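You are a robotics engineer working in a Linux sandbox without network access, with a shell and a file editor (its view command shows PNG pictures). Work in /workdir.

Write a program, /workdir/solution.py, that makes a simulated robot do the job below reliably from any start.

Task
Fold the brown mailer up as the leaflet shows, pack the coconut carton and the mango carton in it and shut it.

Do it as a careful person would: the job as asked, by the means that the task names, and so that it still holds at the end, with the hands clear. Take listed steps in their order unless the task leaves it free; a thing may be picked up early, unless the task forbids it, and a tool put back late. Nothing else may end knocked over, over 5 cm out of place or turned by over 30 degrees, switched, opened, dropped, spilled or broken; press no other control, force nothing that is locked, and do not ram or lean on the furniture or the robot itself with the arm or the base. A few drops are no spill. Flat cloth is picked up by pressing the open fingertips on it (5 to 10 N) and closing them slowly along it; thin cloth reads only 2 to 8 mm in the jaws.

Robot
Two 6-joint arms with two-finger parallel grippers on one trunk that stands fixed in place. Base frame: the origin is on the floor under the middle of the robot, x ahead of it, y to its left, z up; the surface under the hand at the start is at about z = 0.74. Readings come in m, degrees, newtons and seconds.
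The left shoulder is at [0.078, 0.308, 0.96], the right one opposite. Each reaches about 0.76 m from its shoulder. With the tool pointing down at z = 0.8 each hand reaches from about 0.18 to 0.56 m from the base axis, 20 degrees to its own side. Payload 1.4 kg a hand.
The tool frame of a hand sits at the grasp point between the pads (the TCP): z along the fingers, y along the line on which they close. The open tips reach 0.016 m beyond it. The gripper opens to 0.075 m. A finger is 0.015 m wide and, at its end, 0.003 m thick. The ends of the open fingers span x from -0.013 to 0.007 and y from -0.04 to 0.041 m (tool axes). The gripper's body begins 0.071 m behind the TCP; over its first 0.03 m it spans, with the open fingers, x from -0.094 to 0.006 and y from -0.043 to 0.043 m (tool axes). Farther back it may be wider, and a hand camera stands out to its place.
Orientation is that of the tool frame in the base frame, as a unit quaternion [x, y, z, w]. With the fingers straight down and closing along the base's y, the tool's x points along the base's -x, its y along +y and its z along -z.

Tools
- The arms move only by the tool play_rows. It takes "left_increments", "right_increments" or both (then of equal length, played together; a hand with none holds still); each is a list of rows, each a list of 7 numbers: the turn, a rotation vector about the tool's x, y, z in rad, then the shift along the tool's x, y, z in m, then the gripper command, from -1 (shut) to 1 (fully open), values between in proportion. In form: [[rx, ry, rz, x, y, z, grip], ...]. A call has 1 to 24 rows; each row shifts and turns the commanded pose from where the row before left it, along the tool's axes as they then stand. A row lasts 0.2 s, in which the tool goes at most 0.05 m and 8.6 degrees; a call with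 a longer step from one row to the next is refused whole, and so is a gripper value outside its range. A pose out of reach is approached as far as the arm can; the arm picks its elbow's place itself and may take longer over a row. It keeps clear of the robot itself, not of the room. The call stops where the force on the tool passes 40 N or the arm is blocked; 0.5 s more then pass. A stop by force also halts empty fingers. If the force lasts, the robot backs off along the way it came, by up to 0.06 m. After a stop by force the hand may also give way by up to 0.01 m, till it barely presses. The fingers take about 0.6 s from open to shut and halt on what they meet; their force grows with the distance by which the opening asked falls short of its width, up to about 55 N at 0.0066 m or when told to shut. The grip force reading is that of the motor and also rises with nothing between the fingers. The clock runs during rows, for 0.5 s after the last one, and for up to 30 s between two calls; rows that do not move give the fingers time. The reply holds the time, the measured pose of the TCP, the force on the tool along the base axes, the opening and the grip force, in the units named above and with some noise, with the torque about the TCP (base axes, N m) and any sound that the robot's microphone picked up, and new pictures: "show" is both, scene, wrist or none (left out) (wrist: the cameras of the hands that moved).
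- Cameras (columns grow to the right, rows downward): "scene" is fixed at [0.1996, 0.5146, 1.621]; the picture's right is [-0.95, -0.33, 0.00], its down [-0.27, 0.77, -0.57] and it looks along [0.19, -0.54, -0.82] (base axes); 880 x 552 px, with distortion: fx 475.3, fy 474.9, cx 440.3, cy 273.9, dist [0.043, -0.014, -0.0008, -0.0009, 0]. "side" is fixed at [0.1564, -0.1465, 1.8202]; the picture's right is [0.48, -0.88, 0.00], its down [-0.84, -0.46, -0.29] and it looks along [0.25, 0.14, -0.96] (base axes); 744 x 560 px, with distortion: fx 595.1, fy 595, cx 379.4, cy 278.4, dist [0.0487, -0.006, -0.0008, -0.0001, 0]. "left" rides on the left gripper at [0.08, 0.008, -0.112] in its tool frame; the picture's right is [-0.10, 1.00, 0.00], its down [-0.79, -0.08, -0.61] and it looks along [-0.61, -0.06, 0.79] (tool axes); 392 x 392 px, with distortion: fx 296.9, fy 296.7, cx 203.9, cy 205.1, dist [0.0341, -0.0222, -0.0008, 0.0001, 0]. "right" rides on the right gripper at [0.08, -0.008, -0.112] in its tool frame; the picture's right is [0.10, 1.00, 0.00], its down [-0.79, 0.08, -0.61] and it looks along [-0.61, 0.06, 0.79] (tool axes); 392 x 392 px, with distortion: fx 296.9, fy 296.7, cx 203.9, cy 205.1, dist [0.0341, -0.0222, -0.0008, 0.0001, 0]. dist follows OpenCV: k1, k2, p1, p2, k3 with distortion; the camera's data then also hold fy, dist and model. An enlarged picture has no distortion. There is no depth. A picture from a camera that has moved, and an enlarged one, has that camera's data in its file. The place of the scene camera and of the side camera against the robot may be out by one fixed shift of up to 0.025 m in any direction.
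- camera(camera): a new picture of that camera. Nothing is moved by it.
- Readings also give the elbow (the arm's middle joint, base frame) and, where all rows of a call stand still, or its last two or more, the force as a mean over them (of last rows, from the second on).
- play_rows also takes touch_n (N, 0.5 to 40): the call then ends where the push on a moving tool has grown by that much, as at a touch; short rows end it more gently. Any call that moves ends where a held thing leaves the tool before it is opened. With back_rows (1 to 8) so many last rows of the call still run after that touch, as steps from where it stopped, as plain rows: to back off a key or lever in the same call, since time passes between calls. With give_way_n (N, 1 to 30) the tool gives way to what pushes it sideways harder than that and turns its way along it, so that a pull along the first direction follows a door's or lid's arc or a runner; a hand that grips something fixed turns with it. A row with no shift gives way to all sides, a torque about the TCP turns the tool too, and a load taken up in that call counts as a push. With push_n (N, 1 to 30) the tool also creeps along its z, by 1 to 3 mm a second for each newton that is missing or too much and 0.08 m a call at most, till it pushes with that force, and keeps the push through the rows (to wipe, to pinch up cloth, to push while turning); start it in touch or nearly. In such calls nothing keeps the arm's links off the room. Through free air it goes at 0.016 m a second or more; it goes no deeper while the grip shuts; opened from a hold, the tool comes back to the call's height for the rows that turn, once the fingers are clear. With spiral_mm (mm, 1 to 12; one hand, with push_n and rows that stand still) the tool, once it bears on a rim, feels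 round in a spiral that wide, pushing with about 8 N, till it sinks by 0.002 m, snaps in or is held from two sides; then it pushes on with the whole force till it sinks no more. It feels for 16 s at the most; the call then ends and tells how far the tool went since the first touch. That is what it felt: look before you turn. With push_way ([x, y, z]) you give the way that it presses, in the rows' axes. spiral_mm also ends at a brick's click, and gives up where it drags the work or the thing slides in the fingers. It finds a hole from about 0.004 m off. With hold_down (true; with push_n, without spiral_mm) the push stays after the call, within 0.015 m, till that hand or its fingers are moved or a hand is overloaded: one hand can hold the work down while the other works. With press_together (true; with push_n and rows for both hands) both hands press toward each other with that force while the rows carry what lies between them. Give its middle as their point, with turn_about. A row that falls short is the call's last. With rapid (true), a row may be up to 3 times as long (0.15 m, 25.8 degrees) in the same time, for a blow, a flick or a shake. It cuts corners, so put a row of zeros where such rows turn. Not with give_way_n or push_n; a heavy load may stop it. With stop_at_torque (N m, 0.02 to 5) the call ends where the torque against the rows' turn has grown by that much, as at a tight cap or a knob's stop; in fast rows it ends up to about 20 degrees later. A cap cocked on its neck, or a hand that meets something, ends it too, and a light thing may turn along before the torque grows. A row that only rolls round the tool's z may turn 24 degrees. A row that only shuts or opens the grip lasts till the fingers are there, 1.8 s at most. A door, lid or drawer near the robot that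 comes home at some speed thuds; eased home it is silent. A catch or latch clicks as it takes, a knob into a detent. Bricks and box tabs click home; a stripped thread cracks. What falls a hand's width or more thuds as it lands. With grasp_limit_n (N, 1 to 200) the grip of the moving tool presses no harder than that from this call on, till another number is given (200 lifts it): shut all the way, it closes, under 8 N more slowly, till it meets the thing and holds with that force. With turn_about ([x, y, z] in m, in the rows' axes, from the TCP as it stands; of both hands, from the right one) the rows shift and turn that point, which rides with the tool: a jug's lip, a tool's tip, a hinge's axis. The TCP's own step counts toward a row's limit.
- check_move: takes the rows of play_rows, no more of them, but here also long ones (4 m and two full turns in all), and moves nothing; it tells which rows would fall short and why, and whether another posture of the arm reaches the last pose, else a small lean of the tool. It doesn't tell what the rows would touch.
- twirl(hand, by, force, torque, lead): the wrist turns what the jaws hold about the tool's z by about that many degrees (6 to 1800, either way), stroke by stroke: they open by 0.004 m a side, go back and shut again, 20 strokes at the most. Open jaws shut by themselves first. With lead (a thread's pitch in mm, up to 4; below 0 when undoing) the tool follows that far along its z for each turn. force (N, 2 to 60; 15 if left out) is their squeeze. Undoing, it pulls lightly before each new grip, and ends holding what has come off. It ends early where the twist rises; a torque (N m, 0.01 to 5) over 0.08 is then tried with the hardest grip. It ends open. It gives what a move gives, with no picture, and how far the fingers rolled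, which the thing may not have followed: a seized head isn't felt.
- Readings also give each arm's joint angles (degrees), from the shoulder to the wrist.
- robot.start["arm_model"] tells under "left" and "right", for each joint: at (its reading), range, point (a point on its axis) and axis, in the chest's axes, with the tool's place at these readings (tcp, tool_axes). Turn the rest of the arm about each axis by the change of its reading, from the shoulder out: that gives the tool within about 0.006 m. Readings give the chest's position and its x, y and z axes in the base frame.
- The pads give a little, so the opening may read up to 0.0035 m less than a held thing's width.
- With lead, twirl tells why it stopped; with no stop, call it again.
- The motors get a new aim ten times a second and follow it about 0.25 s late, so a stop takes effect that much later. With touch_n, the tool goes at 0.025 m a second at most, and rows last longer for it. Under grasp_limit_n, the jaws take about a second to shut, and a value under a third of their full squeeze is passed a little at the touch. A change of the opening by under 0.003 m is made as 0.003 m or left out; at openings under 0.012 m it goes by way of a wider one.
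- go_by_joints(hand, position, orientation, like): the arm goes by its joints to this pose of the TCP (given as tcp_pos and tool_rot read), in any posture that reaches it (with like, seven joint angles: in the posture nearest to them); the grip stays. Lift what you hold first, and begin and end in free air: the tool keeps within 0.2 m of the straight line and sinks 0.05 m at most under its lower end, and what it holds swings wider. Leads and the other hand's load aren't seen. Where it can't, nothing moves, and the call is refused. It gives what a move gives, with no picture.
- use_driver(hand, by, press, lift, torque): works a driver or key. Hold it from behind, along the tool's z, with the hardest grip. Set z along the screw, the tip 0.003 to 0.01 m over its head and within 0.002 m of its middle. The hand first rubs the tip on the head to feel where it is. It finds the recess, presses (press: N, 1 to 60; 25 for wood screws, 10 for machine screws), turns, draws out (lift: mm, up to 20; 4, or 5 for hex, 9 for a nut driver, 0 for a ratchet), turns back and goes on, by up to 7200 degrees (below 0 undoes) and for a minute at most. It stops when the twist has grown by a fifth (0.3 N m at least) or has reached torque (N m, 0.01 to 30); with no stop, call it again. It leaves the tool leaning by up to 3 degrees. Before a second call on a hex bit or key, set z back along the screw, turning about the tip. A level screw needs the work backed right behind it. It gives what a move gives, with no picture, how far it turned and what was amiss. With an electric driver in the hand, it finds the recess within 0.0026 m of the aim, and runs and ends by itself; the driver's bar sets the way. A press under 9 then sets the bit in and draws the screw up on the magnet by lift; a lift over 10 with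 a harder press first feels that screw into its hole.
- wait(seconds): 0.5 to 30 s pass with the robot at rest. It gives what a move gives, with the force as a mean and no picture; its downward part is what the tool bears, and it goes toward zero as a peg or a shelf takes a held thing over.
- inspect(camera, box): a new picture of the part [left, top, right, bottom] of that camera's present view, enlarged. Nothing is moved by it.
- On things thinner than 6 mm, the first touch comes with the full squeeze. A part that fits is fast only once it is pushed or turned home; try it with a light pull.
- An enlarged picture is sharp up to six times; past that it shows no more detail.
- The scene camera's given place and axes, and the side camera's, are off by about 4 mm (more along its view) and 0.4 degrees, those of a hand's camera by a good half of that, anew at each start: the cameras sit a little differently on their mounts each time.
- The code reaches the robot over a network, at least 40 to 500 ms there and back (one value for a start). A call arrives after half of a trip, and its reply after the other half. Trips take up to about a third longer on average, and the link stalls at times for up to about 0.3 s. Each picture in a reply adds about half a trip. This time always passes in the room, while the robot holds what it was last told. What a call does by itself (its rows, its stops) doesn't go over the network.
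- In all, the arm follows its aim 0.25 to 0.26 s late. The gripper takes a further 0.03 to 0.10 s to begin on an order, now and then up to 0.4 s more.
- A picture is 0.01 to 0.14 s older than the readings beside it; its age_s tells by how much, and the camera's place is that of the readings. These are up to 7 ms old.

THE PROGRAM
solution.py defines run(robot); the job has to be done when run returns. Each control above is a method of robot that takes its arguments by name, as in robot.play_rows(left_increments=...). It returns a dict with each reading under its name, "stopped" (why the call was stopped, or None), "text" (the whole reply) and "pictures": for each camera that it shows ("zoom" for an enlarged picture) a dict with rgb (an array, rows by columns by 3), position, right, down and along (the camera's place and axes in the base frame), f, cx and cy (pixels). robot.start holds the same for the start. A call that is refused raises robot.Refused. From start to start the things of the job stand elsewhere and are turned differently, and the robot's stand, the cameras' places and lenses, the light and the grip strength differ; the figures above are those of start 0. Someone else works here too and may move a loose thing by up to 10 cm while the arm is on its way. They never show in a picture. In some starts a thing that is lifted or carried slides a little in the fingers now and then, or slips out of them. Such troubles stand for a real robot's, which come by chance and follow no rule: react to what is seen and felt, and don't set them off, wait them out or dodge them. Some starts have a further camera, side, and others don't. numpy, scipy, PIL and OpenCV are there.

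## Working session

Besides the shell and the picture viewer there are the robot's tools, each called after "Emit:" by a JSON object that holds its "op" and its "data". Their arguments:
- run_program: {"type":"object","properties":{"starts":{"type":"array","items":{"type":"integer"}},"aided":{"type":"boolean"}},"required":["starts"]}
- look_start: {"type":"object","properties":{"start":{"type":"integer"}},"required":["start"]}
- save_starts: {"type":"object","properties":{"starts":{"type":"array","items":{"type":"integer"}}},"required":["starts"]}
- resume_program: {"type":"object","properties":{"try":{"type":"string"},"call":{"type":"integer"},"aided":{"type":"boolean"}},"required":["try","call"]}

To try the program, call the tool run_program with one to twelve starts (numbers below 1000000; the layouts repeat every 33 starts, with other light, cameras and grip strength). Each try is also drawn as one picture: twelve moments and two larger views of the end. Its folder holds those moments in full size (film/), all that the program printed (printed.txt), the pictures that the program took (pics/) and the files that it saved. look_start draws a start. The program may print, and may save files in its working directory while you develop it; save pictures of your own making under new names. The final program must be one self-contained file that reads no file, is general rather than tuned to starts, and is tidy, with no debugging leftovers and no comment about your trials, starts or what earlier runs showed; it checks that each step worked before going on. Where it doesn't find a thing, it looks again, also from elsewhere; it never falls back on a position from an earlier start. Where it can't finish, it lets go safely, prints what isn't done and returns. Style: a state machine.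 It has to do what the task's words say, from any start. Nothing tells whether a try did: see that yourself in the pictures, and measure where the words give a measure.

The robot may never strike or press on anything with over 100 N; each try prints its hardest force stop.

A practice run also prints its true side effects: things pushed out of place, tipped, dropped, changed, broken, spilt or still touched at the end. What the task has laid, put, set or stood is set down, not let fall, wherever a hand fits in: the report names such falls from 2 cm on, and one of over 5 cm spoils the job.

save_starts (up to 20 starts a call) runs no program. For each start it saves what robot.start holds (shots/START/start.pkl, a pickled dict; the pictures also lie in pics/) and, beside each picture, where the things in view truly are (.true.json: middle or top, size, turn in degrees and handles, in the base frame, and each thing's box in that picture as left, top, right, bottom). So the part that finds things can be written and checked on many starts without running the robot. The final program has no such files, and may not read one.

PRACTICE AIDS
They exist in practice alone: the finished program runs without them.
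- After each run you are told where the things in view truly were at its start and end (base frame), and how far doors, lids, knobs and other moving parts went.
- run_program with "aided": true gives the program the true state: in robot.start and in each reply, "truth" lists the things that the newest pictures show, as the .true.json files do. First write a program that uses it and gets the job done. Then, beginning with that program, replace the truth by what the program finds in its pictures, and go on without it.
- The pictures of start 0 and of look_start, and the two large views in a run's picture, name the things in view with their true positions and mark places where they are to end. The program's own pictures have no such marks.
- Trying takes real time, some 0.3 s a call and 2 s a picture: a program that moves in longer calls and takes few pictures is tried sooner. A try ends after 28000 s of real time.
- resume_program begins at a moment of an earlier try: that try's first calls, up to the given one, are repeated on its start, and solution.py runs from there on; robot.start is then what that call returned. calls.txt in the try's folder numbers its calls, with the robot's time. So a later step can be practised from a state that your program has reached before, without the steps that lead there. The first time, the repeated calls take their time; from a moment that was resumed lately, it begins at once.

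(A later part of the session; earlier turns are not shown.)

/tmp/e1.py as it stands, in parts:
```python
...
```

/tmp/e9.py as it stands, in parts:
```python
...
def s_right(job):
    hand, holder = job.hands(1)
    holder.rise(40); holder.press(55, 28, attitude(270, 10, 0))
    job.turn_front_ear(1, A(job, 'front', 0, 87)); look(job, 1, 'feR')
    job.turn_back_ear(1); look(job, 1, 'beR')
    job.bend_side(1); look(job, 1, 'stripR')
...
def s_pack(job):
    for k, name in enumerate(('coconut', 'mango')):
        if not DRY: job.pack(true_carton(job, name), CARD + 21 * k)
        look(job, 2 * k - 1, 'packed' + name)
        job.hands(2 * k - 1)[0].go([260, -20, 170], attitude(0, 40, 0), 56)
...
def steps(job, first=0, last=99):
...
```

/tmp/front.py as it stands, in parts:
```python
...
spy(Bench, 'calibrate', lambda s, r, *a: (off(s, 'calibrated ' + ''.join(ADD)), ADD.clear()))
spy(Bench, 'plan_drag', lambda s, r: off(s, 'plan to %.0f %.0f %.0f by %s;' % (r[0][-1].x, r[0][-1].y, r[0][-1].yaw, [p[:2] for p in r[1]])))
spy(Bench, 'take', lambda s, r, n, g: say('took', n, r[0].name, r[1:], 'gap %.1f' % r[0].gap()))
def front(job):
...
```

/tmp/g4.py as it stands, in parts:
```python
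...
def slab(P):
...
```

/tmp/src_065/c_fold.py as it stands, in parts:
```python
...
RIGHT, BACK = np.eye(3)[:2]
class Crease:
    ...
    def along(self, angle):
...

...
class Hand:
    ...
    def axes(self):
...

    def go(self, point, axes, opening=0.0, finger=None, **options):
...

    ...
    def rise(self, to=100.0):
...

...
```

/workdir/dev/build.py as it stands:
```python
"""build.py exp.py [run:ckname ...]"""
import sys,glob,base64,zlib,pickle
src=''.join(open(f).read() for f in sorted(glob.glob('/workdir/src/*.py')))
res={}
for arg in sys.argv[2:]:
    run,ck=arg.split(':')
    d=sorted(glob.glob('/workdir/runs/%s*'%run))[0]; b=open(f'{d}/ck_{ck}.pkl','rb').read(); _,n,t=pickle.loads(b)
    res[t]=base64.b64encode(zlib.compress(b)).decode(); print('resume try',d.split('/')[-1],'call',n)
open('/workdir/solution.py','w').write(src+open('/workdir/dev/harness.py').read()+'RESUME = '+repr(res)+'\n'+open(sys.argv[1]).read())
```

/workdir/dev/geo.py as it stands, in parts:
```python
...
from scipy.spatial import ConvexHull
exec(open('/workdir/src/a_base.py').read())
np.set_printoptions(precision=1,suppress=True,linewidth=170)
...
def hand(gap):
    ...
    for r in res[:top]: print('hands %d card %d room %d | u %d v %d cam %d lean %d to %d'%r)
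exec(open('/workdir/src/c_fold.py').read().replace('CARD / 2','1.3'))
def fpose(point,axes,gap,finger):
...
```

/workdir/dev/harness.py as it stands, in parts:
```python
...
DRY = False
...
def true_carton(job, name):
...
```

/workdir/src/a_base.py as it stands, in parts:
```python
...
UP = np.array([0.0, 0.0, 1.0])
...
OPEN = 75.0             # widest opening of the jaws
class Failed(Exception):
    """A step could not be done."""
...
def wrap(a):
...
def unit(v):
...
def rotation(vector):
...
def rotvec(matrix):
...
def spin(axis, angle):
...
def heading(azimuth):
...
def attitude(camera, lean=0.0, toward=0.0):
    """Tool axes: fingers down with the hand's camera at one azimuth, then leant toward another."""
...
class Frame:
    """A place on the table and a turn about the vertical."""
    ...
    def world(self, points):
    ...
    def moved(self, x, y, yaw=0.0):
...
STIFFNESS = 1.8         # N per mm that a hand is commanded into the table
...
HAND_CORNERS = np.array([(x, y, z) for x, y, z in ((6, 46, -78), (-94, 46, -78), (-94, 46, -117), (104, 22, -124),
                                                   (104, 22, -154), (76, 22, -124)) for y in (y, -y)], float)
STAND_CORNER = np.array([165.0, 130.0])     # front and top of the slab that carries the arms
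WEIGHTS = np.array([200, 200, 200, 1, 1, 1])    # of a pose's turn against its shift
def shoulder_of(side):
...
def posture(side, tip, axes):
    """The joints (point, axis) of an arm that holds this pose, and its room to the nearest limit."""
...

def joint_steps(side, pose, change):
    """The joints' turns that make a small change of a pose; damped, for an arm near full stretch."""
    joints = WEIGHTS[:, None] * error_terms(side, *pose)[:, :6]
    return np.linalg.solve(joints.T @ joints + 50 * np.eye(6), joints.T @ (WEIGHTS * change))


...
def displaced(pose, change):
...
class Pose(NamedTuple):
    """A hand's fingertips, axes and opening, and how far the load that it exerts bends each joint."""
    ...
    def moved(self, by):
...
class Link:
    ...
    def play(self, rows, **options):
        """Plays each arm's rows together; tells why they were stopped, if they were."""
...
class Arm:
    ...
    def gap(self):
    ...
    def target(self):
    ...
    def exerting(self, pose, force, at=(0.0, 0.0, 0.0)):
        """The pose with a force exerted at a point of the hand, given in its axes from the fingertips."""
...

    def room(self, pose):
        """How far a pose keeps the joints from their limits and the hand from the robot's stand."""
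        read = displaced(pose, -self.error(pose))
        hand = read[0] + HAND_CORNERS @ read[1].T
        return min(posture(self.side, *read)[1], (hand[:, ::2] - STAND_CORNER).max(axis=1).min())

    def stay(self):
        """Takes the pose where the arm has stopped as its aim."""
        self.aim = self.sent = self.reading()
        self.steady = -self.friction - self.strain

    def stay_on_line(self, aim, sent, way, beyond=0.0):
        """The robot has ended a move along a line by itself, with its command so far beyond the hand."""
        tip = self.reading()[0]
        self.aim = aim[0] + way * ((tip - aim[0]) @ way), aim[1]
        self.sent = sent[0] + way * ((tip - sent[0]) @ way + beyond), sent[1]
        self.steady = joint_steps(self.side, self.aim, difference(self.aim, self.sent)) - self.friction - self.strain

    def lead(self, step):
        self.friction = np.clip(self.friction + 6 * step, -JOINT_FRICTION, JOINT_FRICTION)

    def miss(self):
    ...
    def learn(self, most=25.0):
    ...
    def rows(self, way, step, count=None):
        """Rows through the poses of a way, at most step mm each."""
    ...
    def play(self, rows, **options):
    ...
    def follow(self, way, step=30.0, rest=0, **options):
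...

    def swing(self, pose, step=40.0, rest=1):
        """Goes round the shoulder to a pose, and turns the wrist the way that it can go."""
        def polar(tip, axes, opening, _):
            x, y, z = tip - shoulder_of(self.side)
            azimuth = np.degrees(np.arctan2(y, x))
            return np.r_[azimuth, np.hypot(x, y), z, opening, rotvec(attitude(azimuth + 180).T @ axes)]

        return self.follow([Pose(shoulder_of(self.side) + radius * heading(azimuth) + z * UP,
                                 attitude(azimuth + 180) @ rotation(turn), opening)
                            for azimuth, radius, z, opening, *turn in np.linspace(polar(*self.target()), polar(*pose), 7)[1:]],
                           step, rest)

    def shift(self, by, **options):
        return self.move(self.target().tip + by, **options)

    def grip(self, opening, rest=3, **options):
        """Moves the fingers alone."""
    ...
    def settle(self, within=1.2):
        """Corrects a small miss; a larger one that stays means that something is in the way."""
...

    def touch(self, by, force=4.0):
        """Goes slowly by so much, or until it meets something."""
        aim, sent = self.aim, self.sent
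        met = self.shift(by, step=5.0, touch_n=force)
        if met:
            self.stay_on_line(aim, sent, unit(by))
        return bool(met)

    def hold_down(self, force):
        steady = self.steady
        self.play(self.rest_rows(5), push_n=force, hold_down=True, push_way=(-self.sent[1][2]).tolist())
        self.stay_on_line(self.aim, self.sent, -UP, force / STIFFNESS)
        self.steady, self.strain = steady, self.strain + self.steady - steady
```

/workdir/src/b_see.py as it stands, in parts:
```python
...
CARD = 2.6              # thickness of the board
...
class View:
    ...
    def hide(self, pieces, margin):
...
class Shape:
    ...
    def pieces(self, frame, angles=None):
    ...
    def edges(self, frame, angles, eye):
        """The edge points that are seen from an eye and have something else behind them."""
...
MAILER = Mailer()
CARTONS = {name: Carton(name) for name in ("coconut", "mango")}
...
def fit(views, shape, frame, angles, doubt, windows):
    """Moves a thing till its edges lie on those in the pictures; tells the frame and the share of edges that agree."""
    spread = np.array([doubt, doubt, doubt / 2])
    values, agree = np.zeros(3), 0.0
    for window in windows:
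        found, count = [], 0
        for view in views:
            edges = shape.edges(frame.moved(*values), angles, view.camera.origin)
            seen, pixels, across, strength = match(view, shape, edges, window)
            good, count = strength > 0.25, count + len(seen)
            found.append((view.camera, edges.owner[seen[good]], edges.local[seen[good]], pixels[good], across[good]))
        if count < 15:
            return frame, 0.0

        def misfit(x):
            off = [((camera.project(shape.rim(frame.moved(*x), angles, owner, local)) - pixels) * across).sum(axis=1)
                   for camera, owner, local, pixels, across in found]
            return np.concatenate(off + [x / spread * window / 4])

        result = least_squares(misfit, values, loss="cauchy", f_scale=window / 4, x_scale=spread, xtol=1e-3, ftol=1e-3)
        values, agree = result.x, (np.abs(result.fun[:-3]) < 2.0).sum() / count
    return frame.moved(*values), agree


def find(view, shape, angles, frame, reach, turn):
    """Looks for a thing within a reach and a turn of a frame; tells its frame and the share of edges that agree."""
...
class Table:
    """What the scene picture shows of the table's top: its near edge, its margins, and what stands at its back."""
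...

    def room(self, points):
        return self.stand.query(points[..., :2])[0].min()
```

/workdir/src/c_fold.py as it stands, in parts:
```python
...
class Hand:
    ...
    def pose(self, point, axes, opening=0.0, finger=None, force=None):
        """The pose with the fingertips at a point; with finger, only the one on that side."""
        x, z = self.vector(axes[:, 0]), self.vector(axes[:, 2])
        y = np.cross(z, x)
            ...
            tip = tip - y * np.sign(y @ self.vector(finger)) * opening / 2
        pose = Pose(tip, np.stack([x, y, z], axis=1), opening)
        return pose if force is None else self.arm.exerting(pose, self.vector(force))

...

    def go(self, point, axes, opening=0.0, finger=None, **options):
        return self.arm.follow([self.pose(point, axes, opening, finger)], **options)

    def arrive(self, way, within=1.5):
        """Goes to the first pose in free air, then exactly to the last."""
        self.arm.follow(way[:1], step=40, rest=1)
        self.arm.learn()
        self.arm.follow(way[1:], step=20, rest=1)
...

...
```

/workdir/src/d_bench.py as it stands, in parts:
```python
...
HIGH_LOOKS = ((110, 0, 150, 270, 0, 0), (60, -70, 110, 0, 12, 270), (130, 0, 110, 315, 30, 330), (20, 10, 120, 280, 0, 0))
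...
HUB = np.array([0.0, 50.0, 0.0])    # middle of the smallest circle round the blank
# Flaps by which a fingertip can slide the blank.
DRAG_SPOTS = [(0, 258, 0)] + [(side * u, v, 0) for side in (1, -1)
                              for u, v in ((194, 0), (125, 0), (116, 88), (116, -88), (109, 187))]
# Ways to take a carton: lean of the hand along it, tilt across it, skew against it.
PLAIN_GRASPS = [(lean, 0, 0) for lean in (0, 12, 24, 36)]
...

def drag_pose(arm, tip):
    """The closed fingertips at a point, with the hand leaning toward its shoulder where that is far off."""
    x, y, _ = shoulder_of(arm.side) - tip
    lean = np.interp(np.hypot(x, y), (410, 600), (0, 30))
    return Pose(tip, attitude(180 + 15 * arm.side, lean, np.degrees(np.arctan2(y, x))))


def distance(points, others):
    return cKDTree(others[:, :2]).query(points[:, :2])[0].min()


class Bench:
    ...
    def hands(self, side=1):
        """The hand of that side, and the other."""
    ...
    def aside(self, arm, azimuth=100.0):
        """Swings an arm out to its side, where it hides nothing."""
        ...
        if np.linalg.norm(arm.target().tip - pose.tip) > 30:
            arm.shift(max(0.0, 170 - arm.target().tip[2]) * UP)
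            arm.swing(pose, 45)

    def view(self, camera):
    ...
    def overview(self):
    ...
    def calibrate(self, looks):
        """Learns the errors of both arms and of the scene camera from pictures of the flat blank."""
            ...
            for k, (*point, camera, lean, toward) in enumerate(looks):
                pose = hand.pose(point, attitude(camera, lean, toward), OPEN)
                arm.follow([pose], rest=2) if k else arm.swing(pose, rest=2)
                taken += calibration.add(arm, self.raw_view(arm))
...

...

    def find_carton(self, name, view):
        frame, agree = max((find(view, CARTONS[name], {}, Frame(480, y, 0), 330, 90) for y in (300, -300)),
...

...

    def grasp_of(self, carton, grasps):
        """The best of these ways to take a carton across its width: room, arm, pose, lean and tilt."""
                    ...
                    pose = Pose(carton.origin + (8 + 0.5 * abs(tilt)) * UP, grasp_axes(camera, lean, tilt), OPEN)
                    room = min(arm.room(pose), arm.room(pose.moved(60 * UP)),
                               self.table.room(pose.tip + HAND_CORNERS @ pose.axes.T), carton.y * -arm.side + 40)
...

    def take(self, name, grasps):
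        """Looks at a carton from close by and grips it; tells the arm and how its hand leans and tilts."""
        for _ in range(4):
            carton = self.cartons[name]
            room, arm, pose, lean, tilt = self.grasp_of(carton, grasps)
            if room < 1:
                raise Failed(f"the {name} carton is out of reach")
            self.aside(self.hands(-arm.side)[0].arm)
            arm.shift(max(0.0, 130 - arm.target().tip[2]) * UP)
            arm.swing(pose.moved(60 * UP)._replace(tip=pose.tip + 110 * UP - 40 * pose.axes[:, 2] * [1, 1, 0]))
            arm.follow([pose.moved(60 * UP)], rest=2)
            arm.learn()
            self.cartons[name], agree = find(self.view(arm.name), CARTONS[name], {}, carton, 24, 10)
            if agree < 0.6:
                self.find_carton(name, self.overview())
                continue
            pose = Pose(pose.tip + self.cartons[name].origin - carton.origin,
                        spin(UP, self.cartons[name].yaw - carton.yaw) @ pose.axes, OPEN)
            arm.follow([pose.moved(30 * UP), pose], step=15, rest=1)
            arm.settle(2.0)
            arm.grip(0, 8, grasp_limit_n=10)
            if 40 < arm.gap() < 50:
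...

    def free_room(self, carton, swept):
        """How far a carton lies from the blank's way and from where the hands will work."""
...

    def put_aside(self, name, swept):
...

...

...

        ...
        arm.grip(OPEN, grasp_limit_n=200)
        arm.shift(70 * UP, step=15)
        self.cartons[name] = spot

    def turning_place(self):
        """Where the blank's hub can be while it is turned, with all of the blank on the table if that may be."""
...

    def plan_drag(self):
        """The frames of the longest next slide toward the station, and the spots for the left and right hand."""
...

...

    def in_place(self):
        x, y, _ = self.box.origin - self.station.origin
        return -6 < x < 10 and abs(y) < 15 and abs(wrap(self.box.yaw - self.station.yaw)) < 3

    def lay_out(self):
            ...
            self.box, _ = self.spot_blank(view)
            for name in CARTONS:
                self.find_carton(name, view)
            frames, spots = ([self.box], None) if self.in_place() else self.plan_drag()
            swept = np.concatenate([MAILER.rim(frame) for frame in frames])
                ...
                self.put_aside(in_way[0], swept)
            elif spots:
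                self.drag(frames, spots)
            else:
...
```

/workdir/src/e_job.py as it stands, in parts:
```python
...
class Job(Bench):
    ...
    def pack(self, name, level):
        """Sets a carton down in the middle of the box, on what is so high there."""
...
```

View /tmp/a.png

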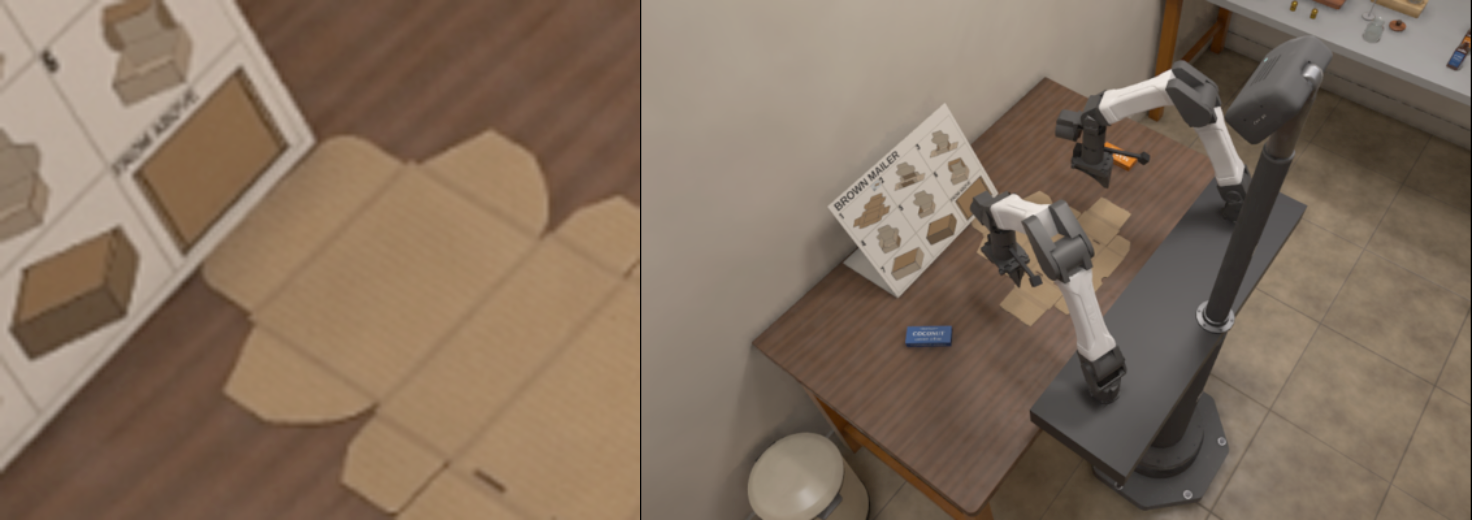

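```bash
cd /workdir; python - <<'E'
p='src/a_base.py'; s=open(p).read()
a=s.index("    def room(self, pose):"); b=s.index("    def stay(self):")
s=s[:a]+'''    def room(self, pose):
        """How far a pose keeps the joints from their limits and the hand from the robot's slab."""
        read = displaced(pose, -self.error(pose))
        return min(posture(self.side, *read)[1], slab_room(*read))

    def within_reach(self, pose):
        """The pose, drawn in toward the shoulder as far as it has to be."""
        inward = unit((shoulder_of(self.side) - pose.tip) * [1, 1, 0])
        return next((pose.moved(by * inward) for by in range(0, 200, 10) if self.room(pose.moved(by * inward)) > 7), pose)

    def clear_of_slab(self, pose):
        """The pose, tilted about its fingertips as far as the hand has to keep off the robot's slab."""
        if slab_room(*pose[:2]) > 35:
            return pose
        error = self.error(pose)
        for _ in range(14):
            if min(slab_room(*pose[:2]), slab_room(*displaced(pose, -error))) < 7:
                pose = pose._replace(axes=spin([0, 1, 0], 1) @ pose.axes)
        return pose

'''+s[b:]
s=s.replace('''def joint_steps''','''def slab_room(tip, axes):
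    return ((tip + HAND_CORNERS @ axes.T)[:, ::2] - SLAB_CORNER).max(axis=1).min()


def joint_steps''').replace("STAND_CORNER = np.array([165.0, 130.0])     #","SLAB_CORNER = np.array([165.0, 132.0])      #")
a=s.index("    def touch(self"); b=s.index("    def hold_down")
s=s[:a]+s[b:]
open(p,'w').write(s)

p='src/c_fold.py'; s=open(p).read()
s=s.replace("        pose = Pose(tip, np.stack([x, y, z], axis=1), opening)\n","        pose = self.arm.clear_of_slab(Pose(tip, np.stack([x, y, z], axis=1), opening))\n")
open(p,'w').write(s)

p='src/b_see.py'; s=open(p).read()
s=s.replace('''            good, count = strength > 0.25, count + len(seen)
''','''            good, count = strength > 0.25, count + max(len(seen), 0.5 * edges.free.sum())
''')
s=s.replace('''        if count < 15:
''','''        if sum(len(each[1]) for each in found) < 12:
''')
s=s.replace('''    def room(self, points):
        return self.stand.query(points[..., :2])[0].min()
''','''    def room(self, points):
        return self.stand.query(points[..., :2])[0].min()

    def depth(self, y, width):
        """How far ahead the table is free in a lane."""
        return self.stand.data[np.abs(self.stand.data[:, 1] - y) < width / 2, 0].min()
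''')
open(p,'w').write(s)

p='src/d_bench.py'; s=open(p).read()
a=s.index("# Flaps by which"); b=s.index("# Ways to take")
s=s[:a]+'''# Spots, clear of edges and creases, by which a fingertip can slide the blank.
DRAG_SPOTS = np.array([(side * u, v, 0) for side in (1, -1) for u, v in (
    (196, 24), (196, -24), (125, 30), (125, -30), (114, 88), (114, -88), (106, 182), (45, 256), (55, 200), (55, 148),
    (55, 88), (55, 0), (55, -88))], float)
'''+s[b:]
a=s.index("def drag_pose"); b=s.index("def distance(points")
s=s[:a]+'''def drag_pose(arm, tip):
    """The closed fingertips at a point; a hand that leant any further would jam when it is pushed along."""
    x, y, _ = shoulder_of(arm.side) - tip
    return Pose(tip, attitude(180, np.interp(np.hypot(x, y), (420, 470), (0, 7)), np.degrees(np.arctan2(y, x))))


'''+s[b:]
s=s.replace('''            arm.shift(max(0.0, 170 - arm.target().tip[2]) * UP)
            arm.swing(pose, 45)
''','''            self.lift(arm)
            arm.swing(pose, 45)

    def lift(self, arm, height=90.0):
        if arm.target().tip[2] < height - 10:
            arm.follow([arm.within_reach(arm.target().moved((height - arm.target().tip[2]) * UP))])
''')
s=s.replace("pose = hand.pose(point, attitude(camera, lean, toward), OPEN)\n","pose = arm.within_reach(hand.pose(point, attitude(camera, lean, toward), OPEN))\n")
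a=s.index("    def find_carton"); b=s.index("    def grasp_of")
s=s[:a]+'''    def spot_carton(self, name, view, around=((480, 300), (480, -300)), reach=330):
        frame, agree = max((find(view, CARTONS[name], {}, Frame(x, y, 0), reach, 90) for x, y in around),
                           key=lambda each: each[1])
        if agree > 0.66:
            self.cartons[name] = frame
        return agree > 0.66

    def look_for_carton(self, name, arm, x, y):
        """Looks at a place on the table with a hand's camera."""
        spot = np.array([x, y, 0.0])
        out = unit((spot - shoulder_of(arm.side)) * [1, 1, 0])
        self.aside(self.hands(-arm.side)[0].arm)
        self.lift(arm)
        arm.swing(arm.within_reach(Pose(spot - 70 * out + 100 * UP, attitude(np.degrees(np.arctan2(-out[1], -out[0]))), OPEN)), rest=2)
        return self.spot_carton(name, self.view(arm.name), [(x, y)], 150)

    def seek_carton(self, name):
        places = ((arm, x, -arm.side * y) for x, y in ((440, 400), (580, 400), (560, 180), (380, 180)) for arm in self.arms)
        if not (self.spot_carton(name, self.overview()) or any(self.look_for_carton(name, *place) for place in places)):
            raise Failed(f"the {name} carton isn't to be seen")

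    def survey(self):
        """Finds the things, and the place where both hands reach the mailer best and the table has room for it."""
        view = self.calibrate(HIGH_LOOKS)
        view.hide(MAILER.pieces(self.box), 6)
        for name, shape in CARTONS.items():
            if not self.spot_carton(name, view):
                self.seek_carton(name)
            view.hide(shape.pieces(self.cartons[name]), 6)
        self.table = Table(view)
        self.station = Frame(np.clip(min(max(378, self.table.near + 95), self.table.depth(0, 160) - 294), 355, 402), 0, -90)

'''+s[b:]
a=s.index("    def take(self"); b=s.index("    def free_room")
s=s[:a]+'''    def take(self, name, grasps):
        """Looks at a carton from close by and grips it; tells the arm and how its hand leans and tilts."""
        carton = self.cartons[name]
        if not self.look_for_carton(name, self.hands(-np.sign(carton.y))[0].arm, carton.x, carton.y):
            self.seek_carton(name)
        room, arm, pose, lean, tilt = self.grasp_of(self.cartons[name], grasps)
        if room < 1:
            raise Failed(f"the {name} carton is out of reach")
        self.aside(self.hands(-arm.side)[0].arm)
        arm.swing(pose.moved(45 * UP), 25)
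        arm.learn()
        arm.follow([pose.moved(22 * UP)], step=15, rest=1)
        arm.settle(2.0)
        arm.follow([pose], step=8, rest=1)
        arm.settle(3.0)
        arm.grip(0, 8, grasp_limit_n=10)
        if not 40 < arm.gap() < 53:
            raise Failed(f"the {name} carton isn't in the hand")
        return arm, lean, tilt

'''+s[b:]
s=s.replace("arm.room(pose.moved(60 * UP)),","arm.room(pose.moved(45 * UP)),")
s=s.replace("        arm.shift(70 * UP, step=15)\n","        arm.shift(45 * UP, step=15)\n")
a=s.index("    def plan_drag"); b=s.index("    def in_place")
s=s[:a]+'''    def slide(self, goal, share, turn):
        """The frames in which the blank's hub goes a share of the way to a goal while it turns."""
        hub, frames = self.box.world(HUB), []
        for done in np.linspace(0, 1, 13):
            yaw = self.box.yaw + done * turn
            middle = hub + (goal - hub) * share * min(1, done * (1 + abs(turn) / 70))
            frames.append(Frame(*(middle - spin(UP, yaw) @ HUB)[:2], yaw))
        return frames

    def plan_drag(self):
        """The frames of the longest next slide toward the station, and the spots for the left and right hand."""
        turn = wrap(self.station.yaw - self.box.yaw)
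        goal = self.station.world(HUB) if abs(turn) < 30 else self.turning_place()
        way = np.linalg.norm(goal - self.box.world(HUB))
        slides = [(share, part * np.clip(turn, -70, 70)) for share in (1, 0.6, 0.3) for part in (1, 0.75, 0.5, 0.25, 0)]
        for share, part in sorted(slides, key=lambda each: -each[0] * way - 2 * abs(each[1])):
            frames = self.slide(goal, share, part)
            paths = np.array([frame.world(DRAG_SPOTS) for frame in frames])
            left, right = (np.minimum(paths[..., 0] - max(self.table.near + 18, 283), 492 - np.linalg.norm(
                (paths - shoulder_of(arm.side))[..., :2], axis=-1)).min(axis=0) for arm in self.arms)
            apart = (paths[:, :, None, 1] - paths[:, None, :, 1]).min(axis=0) - 195
            room = np.minimum(np.minimum.outer(left, right), apart)
            if room.max() > 0:
                merit = np.where(room > 0, np.minimum(room, 30) + apart / 10, 0)
                return frames, DRAG_SPOTS[list(np.unravel_index(merit.argmax(), merit.shape))]
        raise Failed("the mailer is out of reach")

    def drag(self, frames, spots, force=10.0):
        """Slides the flat blank through the frames with each hand's fingertips pressed on a spot of it."""
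        ways = {}
        for arm, spot in zip(self.arms, spots):
            poses = [drag_pose(arm, frame.world(spot) + CARD * UP) for frame in frames]
            arm.swing(poses[0].moved(55 * UP))
            arm.learn()
            arm.follow([poses[0].moved(20 * UP)], rest=1)
            arm.learn(5.0)
            pulls = [arm.exerting(pose, force * (0.6 * unit(pose.tip - last.tip + 1e-6) - 0.8 * UP))
                     for last, pose in zip(poses, poses[1:])]
            ways[arm] = [arm.exerting(poses[0], -0.8 * force * UP)] * 6 + pulls + pulls[-1:] * 2
            ways[arm] += [arm.exerting(poses[-1], -0.8 * force * UP)]
        self.link.play({arm: arm.rows([way[0]._replace(strain=np.zeros(6))], 0, 3) for arm, way in ways.items()})
        steady = [arm.steady for arm in self.arms]
        if not self.link.play({arm: arm.rows(way, 0, 1) for arm, way in ways.items()}, push_n=force):
            for arm in self.arms:
                arm.stay_on_line(arm.aim, arm.sent, -UP, force / STIFFNESS)
        for arm, before in zip(self.arms, steady):
            arm.steady = before
        self.link.play({arm: arm.rows([arm.target().moved(50 * UP)], 0, 4) for arm in self.arms})

'''+s[b:]
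s=s.replace('''            for name in CARTONS:
                self.find_carton(name, view)
            frames, spots''','''            for name in CARTONS:
                self.spot_carton(name, view)
            frames, spots''').replace("            elif spots:\n","            elif spots is not None:\n")
s=s.replace("return -6 < x < 10 and","return -5 < x < 8 and")
open(p,'w').write(s)

s=open('/tmp/p4.py').read()
s=s.replace("job.find_carton=lambda n,view:job.cartons.setdefault(n,T[n])","job.spot_carton=lambda n,view:job.cartons.setdefault(n,T[n])")
open('/tmp/p4.py','w').write(s)
s=open('/tmp/front.py').read().replace("[p[:2] for p in r[1]]","r[1][:, :2].astype(int).tolist()")
open('/tmp/front.py','w').write(s)
E
(python /tmp/p4.py $(seq 0 16) > /tmp/o1 2>&1 &  python /tmp/p4.py $(seq 17 32) > /tmp/o2 2>&1; wait); cat /tmp/o1 /tmp/o2 | cut -c1-260 | awk -F'|' '{s=""; for(i=2;i<=NF;i++) if ($i !~ /^ [>]/) s=s"|"$i; split($1,a," "); print a[1], s}' | sed 's/ | /|/g'; python dev/build.py /tmp/e9.py; python dev/dry.py 350 | cut -c1-150 | grep -v TABLE
```

```text
0|near 200 st 378 0 turn 430|c:l r16 24/0|D22(23) 2s
1|near 300 st 395 0 turn 500|c:l r46 0/0|D35(33)|D35(41)|D57(32)|D0(36) 2s
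2|near 255 st 378 0 turn 465|c:l r20 34/0|D-66(22)|D0(27) 2s
3|near 300 st 395 0 turn 500|c:l r17 0/-14|D32(48)|D0(58) 2s
4|near 200 st 378 0 turn 430|c:l r42 0/0|m:r r14 0/0|D9(34) 3s
5|near 250 st 378 0 turn 410|c:l r49 0/0|m:r r27 12/0|D25(17) 3s
6|near 300 st 395 0 turn 470|FAILED the mailer is out of reach 1s
7|near 250 st 378 0 turn 465|c:l r13 34/0|D36(16)|D0(38) 2s
8|near 250 st 378 0 turn 450|c:l r42 0/0|D-14(17) 2s
9|near 250 st 378 0 turn 465|c:l r44 0/0|D33(46)|D0(53) 2s
10|near 300 st 395 0 turn 500|m:r r11 42/7|D38(56)|D0(63) 2s
11|near 155 st 355 0 turn 400|m:r r42 0/0|D-37(2)|D0(3) 2s
12|near 250 st 378 0 turn 465|m:r r29 0/0|D28(53) 2s
13|near 200 st 378 0 turn 420|c:l r45 0/0|D52(21)|D18(18) 2s
14|near 250 st 378 0 turn 465|m:r r20 34/0|D-33(34)|D0(38) 2s
15|near 200 st 378 0 turn 430|m:r r46 0/0|D-54(12) 2s
16|near 205 st 378 0 turn 425|c:l r40 0/0|D70(19)|D70(18)|D8(20) 2s
17|near 300 st 395 0 turn 500|m:r r31 0/0|D48(26)|D0(31) 2s
18|near 155 st 355 0 turn 400|D-29(0) 1s
19|near 305 st 400 0 turn 500|m:r r11 34/14|D70(34)|D50(51)|D0(58) 3s
20|near 250 st 378 0 turn 465|m:r r12 0/-14|D-4(29) 2s
21|near 200 st 378 0 turn 430|m:r r45 0/0|D70(19)|D19(26) 2s
22|near 250 st 378 0 turn 465|c:l r23 12/0|D0(39) 2s
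23|near 200 st 378 0 turn 430|c:l r35 0/0|D64(21) 2s
24|near 250 st 378 0 turn 465|c:l r10 0/0|D13(21) 2s
25|near 200 st 378 0 turn 425|c:l r44 0/0|D-70(19)|D-70(22)|D-20(19) 2s
26|near 205 st 378 0 turn 430|c:l r19 24/0|D-20(37) 2s
27|near 250 st 378 0 turn 465|c:l r44 0/0|D16(72) 2s
28|near 195 st 355 0 turn 400|m:r r32 0/0|D52(0)|D70(0)|D8(0) 2s
29|near 300 st 395 0 turn 500|m:r r31 34/0|D-17(54)|D-70(54)|D-45(56)|D0(63) 2s
30|near 250 st 378 0 turn 455|c:l r24 12/0|m:r r32 0/0|D70(19)|D52(19)|D49(21)|D0(23) 3s
31|near 250 st 378 0 turn 420|c:l r40 0/0|m:r r17 0/0|D70(20)|D70(25)|D17(14) 3s
32|near 195 st 378 0 turn 430|D7(39) 1s
call 10 ['r'] {'SLAB': (9, ('cam', 'slab'))}
call 12 ['r'] {'SLAB': (8, ('cam', 'slab'))}
call 13 ['r'] {'SLAB': (8, ('cam', 'slab'))}
call 15 ['r'] {'SLAB': (8, ('cam', 'slab'))}
call 16 ['r'] {'SLAB': (8, ('cam', 'slab'))}
call 17 ['r'] {'SLAB': (8, ('cam', 'slab'))}
call 18 ['r'] {'SLAB': (8, ('cam', 'slab'))}
call 25 ['r'] {'SLAB': (11, ('cam', 'slab'))}
call 30 ['r'] {'SLAB': (5, ('f+1_5', 'slab'))}
call 31 ['r'] {'SLAB': (5, ('f+1_5', 'slab'))}
call 32 ['r'] {'SLAB': (10, ('body', 'slab'))}
-- front
call 48 ['r'] {'SLAB': (7, ('cam', 'slab'))}
call 49 ['r'] {'SLAB': (6, ('cam', 'slab'))}
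-- right
call 96 ['l'] {'HANDS': (4, ('f-1_5', 'j5'))}
call 98 ['l'] {'SLAB': (7, ('cam', 'slab'))}
call 99 ['l'] {'SLAB': (6, ('cam', 'slab'))}
call 109 ['l'] {'HANDS': (6, ('f-1_4', 'j5'))}
call 119 ['l'] {'HANDS': (0, ('f-1_4', 'j5'))}
-- left
call 121 ['l'] {'HANDS': (3, ('f-1_4', 'j5'))}
-- back
-- rollR
call 169 ['l'] {'SLAB': (3, ('cam', 'slab'))}
call 196 ['l'] {'HANDS': (12, ('j5', 'j5'))}
call 197 ['l'] {'HANDS': (5, ('j5', 'j5'))}
call 198 ['l'] {'HANDS': (4, ('j5', 'j5'))}
call 199 ['l'] {'HANDS': (5, ('j5', 'j5'))}
call 203 ['r'] {'SLAB': (0, ('cam', 'slab'))}
call 206 ['l'] {'SLAB': (0, ('cam', 'slab')), 'HANDS': (2, ('j5', 'j5'))}
call 207 ['r'] {'SLAB': (2, ('cam', 'slab'))}
call 208 ['l'] {'SLAB': (12, ('cam', 'slab'))}
-- rollL
-- pack
call 259 ['r'] {'ROOM': (4, array([ 46.,  32., 149., -84.,  77., -84.]))}
-- wings
-- shut
calls 307 time 710
```

```bash
cd /workdir; python - <<'E'
p='src/a_base.py'; s=open(p).read()
a=s.index("    def swing(self"); b=s.index("    def shift(self")
s=s[:a]+'''    def swing(self, pose, step=40.0, rest=1):
        """Goes round the shoulder to a pose, and turns the wrist the way that it can go."""
        def polar(tip, axes, opening, _):
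            x, y, z = tip - shoulder_of(self.side)
            azimuth = np.degrees(np.arctan2(y, x))
            return np.r_[azimuth, np.hypot(x, y), z, opening, rotvec(attitude(azimuth + 180).T @ axes)]

        first, last = polar(*self.target()), polar(*pose)
        parts = int(abs(last - first)[0] / 20 + np.linalg.norm((last - first)[4:]))
        return self.follow([Pose(shoulder_of(self.side) + radius * heading(azimuth) + z * UP,
                                 attitude(azimuth + 180) @ rotation(turn), opening)
                            for azimuth, radius, z, opening, *turn in np.linspace(first, last, parts + 2)[1:-1]] + [pose],
                           step, rest)

'''+s[b:]
open(p,'w').write(s)
p='src/c_fold.py'; s=open(p).read()
s=s.replace('''    def go(self, point, axes, opening=0.0, finger=None, **options):
        return self.arm.follow([self.pose(point, axes, opening, finger)], **options)
''','''    def go(self, point, axes, opening=0.0, finger=None, step=30.0, rest=0):
        return self.arm.swing(self.pose(point, axes, opening, finger), step, rest)
''').replace("        self.arm.follow(way[:1], step=40, rest=1)\n","        self.arm.swing(way[0])\n")
open(p,'w').write(s)
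p='src/d_bench.py'; s=open(p).read()
s=s.replace('''                return frames, DRAG_SPOTS[list(np.unravel_index(merit.argmax(), merit.shape))]
        raise Failed("the mailer is out of reach")
''','''                return frames, dict(zip(self.arms, DRAG_SPOTS[list(np.unravel_index(merit.argmax(), merit.shape))]))
        arm, frames = self.hands(-np.sign(self.box.world(HUB)[1]))[0].arm, self.slide(goal, 0.6, 0)
        if min(arm.room(drag_pose(arm, frame.world(HUB))) for frame in frames) < 3:
            raise Failed("the mailer is out of reach")
        return frames, {arm: HUB - 12 * BACK}
''').replace("and the spots for the left and right hand.","and the spot for each hand that takes part.")
s=s.replace("        for arm, spot in zip(self.arms, spots):\n            poses = [drag","        for arm, spot in spots.items():\n            poses = [drag")
s=s.replace('''        steady = [arm.steady for arm in self.arms]
''','''        steady = {arm: arm.steady for arm in ways}
''').replace('''            for arm in self.arms:
                arm.stay_on_line(arm.aim, arm.sent, -UP, force / STIFFNESS)
        for arm, before in zip(self.arms, steady):
            arm.steady = before
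        self.link.play({arm: arm.rows([arm.target().moved(50 * UP)], 0, 4) for arm in self.arms})
''','''            for arm in ways:
                arm.stay_on_line(arm.aim, arm.sent, -UP, force / STIFFNESS)
        for arm in ways:
            arm.steady = steady[arm]
        self.link.play({arm: arm.rows([arm.target().moved(50 * UP)], 0, 4) for arm in ways})
''').replace("elif spots is not None:","elif spots:")
open(p,'w').write(s)
s=open('/tmp/front.py').read().replace("r[1][:, :2].astype(int).tolist()","[p[:2].astype(int).tolist() for p in r[1].values()]")
open('/tmp/front.py','w').write(s)
s=open('/tmp/full.py').read()
s=s.replace("if not DRY: job.pack(true_carton(job, name), CARD + 21 * k)","if not DRY: job.pack(name, CARD + 21 * k)")
s=s.replace("    hand, holder = job.hands(1)\n    holder.rise(40)","    hand, holder = job.hands(1)\n    holder.rise(40)")
open('/tmp/full.py','w').write(s)
E
python /tmp/p4.py 6; cat /tmp/front.py /tmp/full.py > /tmp/e1.py; cat >> /tmp/e1.py <<'E'
def experiment(job):
    front(job); steps(job)
E
python dev/build.py /tmp/e9.py; python dev/dry.py 378 | cut -c1-150 | grep -v TABLE; python dev/build.py /tmp/e1.py
```

```text
6 7 -7 0.1 | near 300 st 395 0 turn 470 | c:l r11 34/-14 | >460,500 f29 | m:r r27 24/0 | >460,-380 f57 | D0(103) | D52(18) | D70(22) | D52(19) | D0(19) 4s
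-- front
-- right
call 96 ['l'] {'HANDS': (6, ('f-1_5', 'j5'))}
call 109 ['l'] {'HANDS': (10, ('f-1_4', 'j5'))}
call 119 ['l'] {'HANDS': (3, ('f-1_4', 'j5'))}
-- left
call 121 ['l'] {'HANDS': (7, ('f-1_4', 'j5'))}
-- back
-- rollR
call 198 ['l'] {'HANDS': (11, ('j5', 'j5'))}
call 199 ['l'] {'HANDS': (11, ('j5', 'j5'))}
call 207 ['l'] {'HANDS': (10, ('j5', 'j5'))}
-- rollL
-- pack
-- wings
-- shut
calls 308 time 725
```

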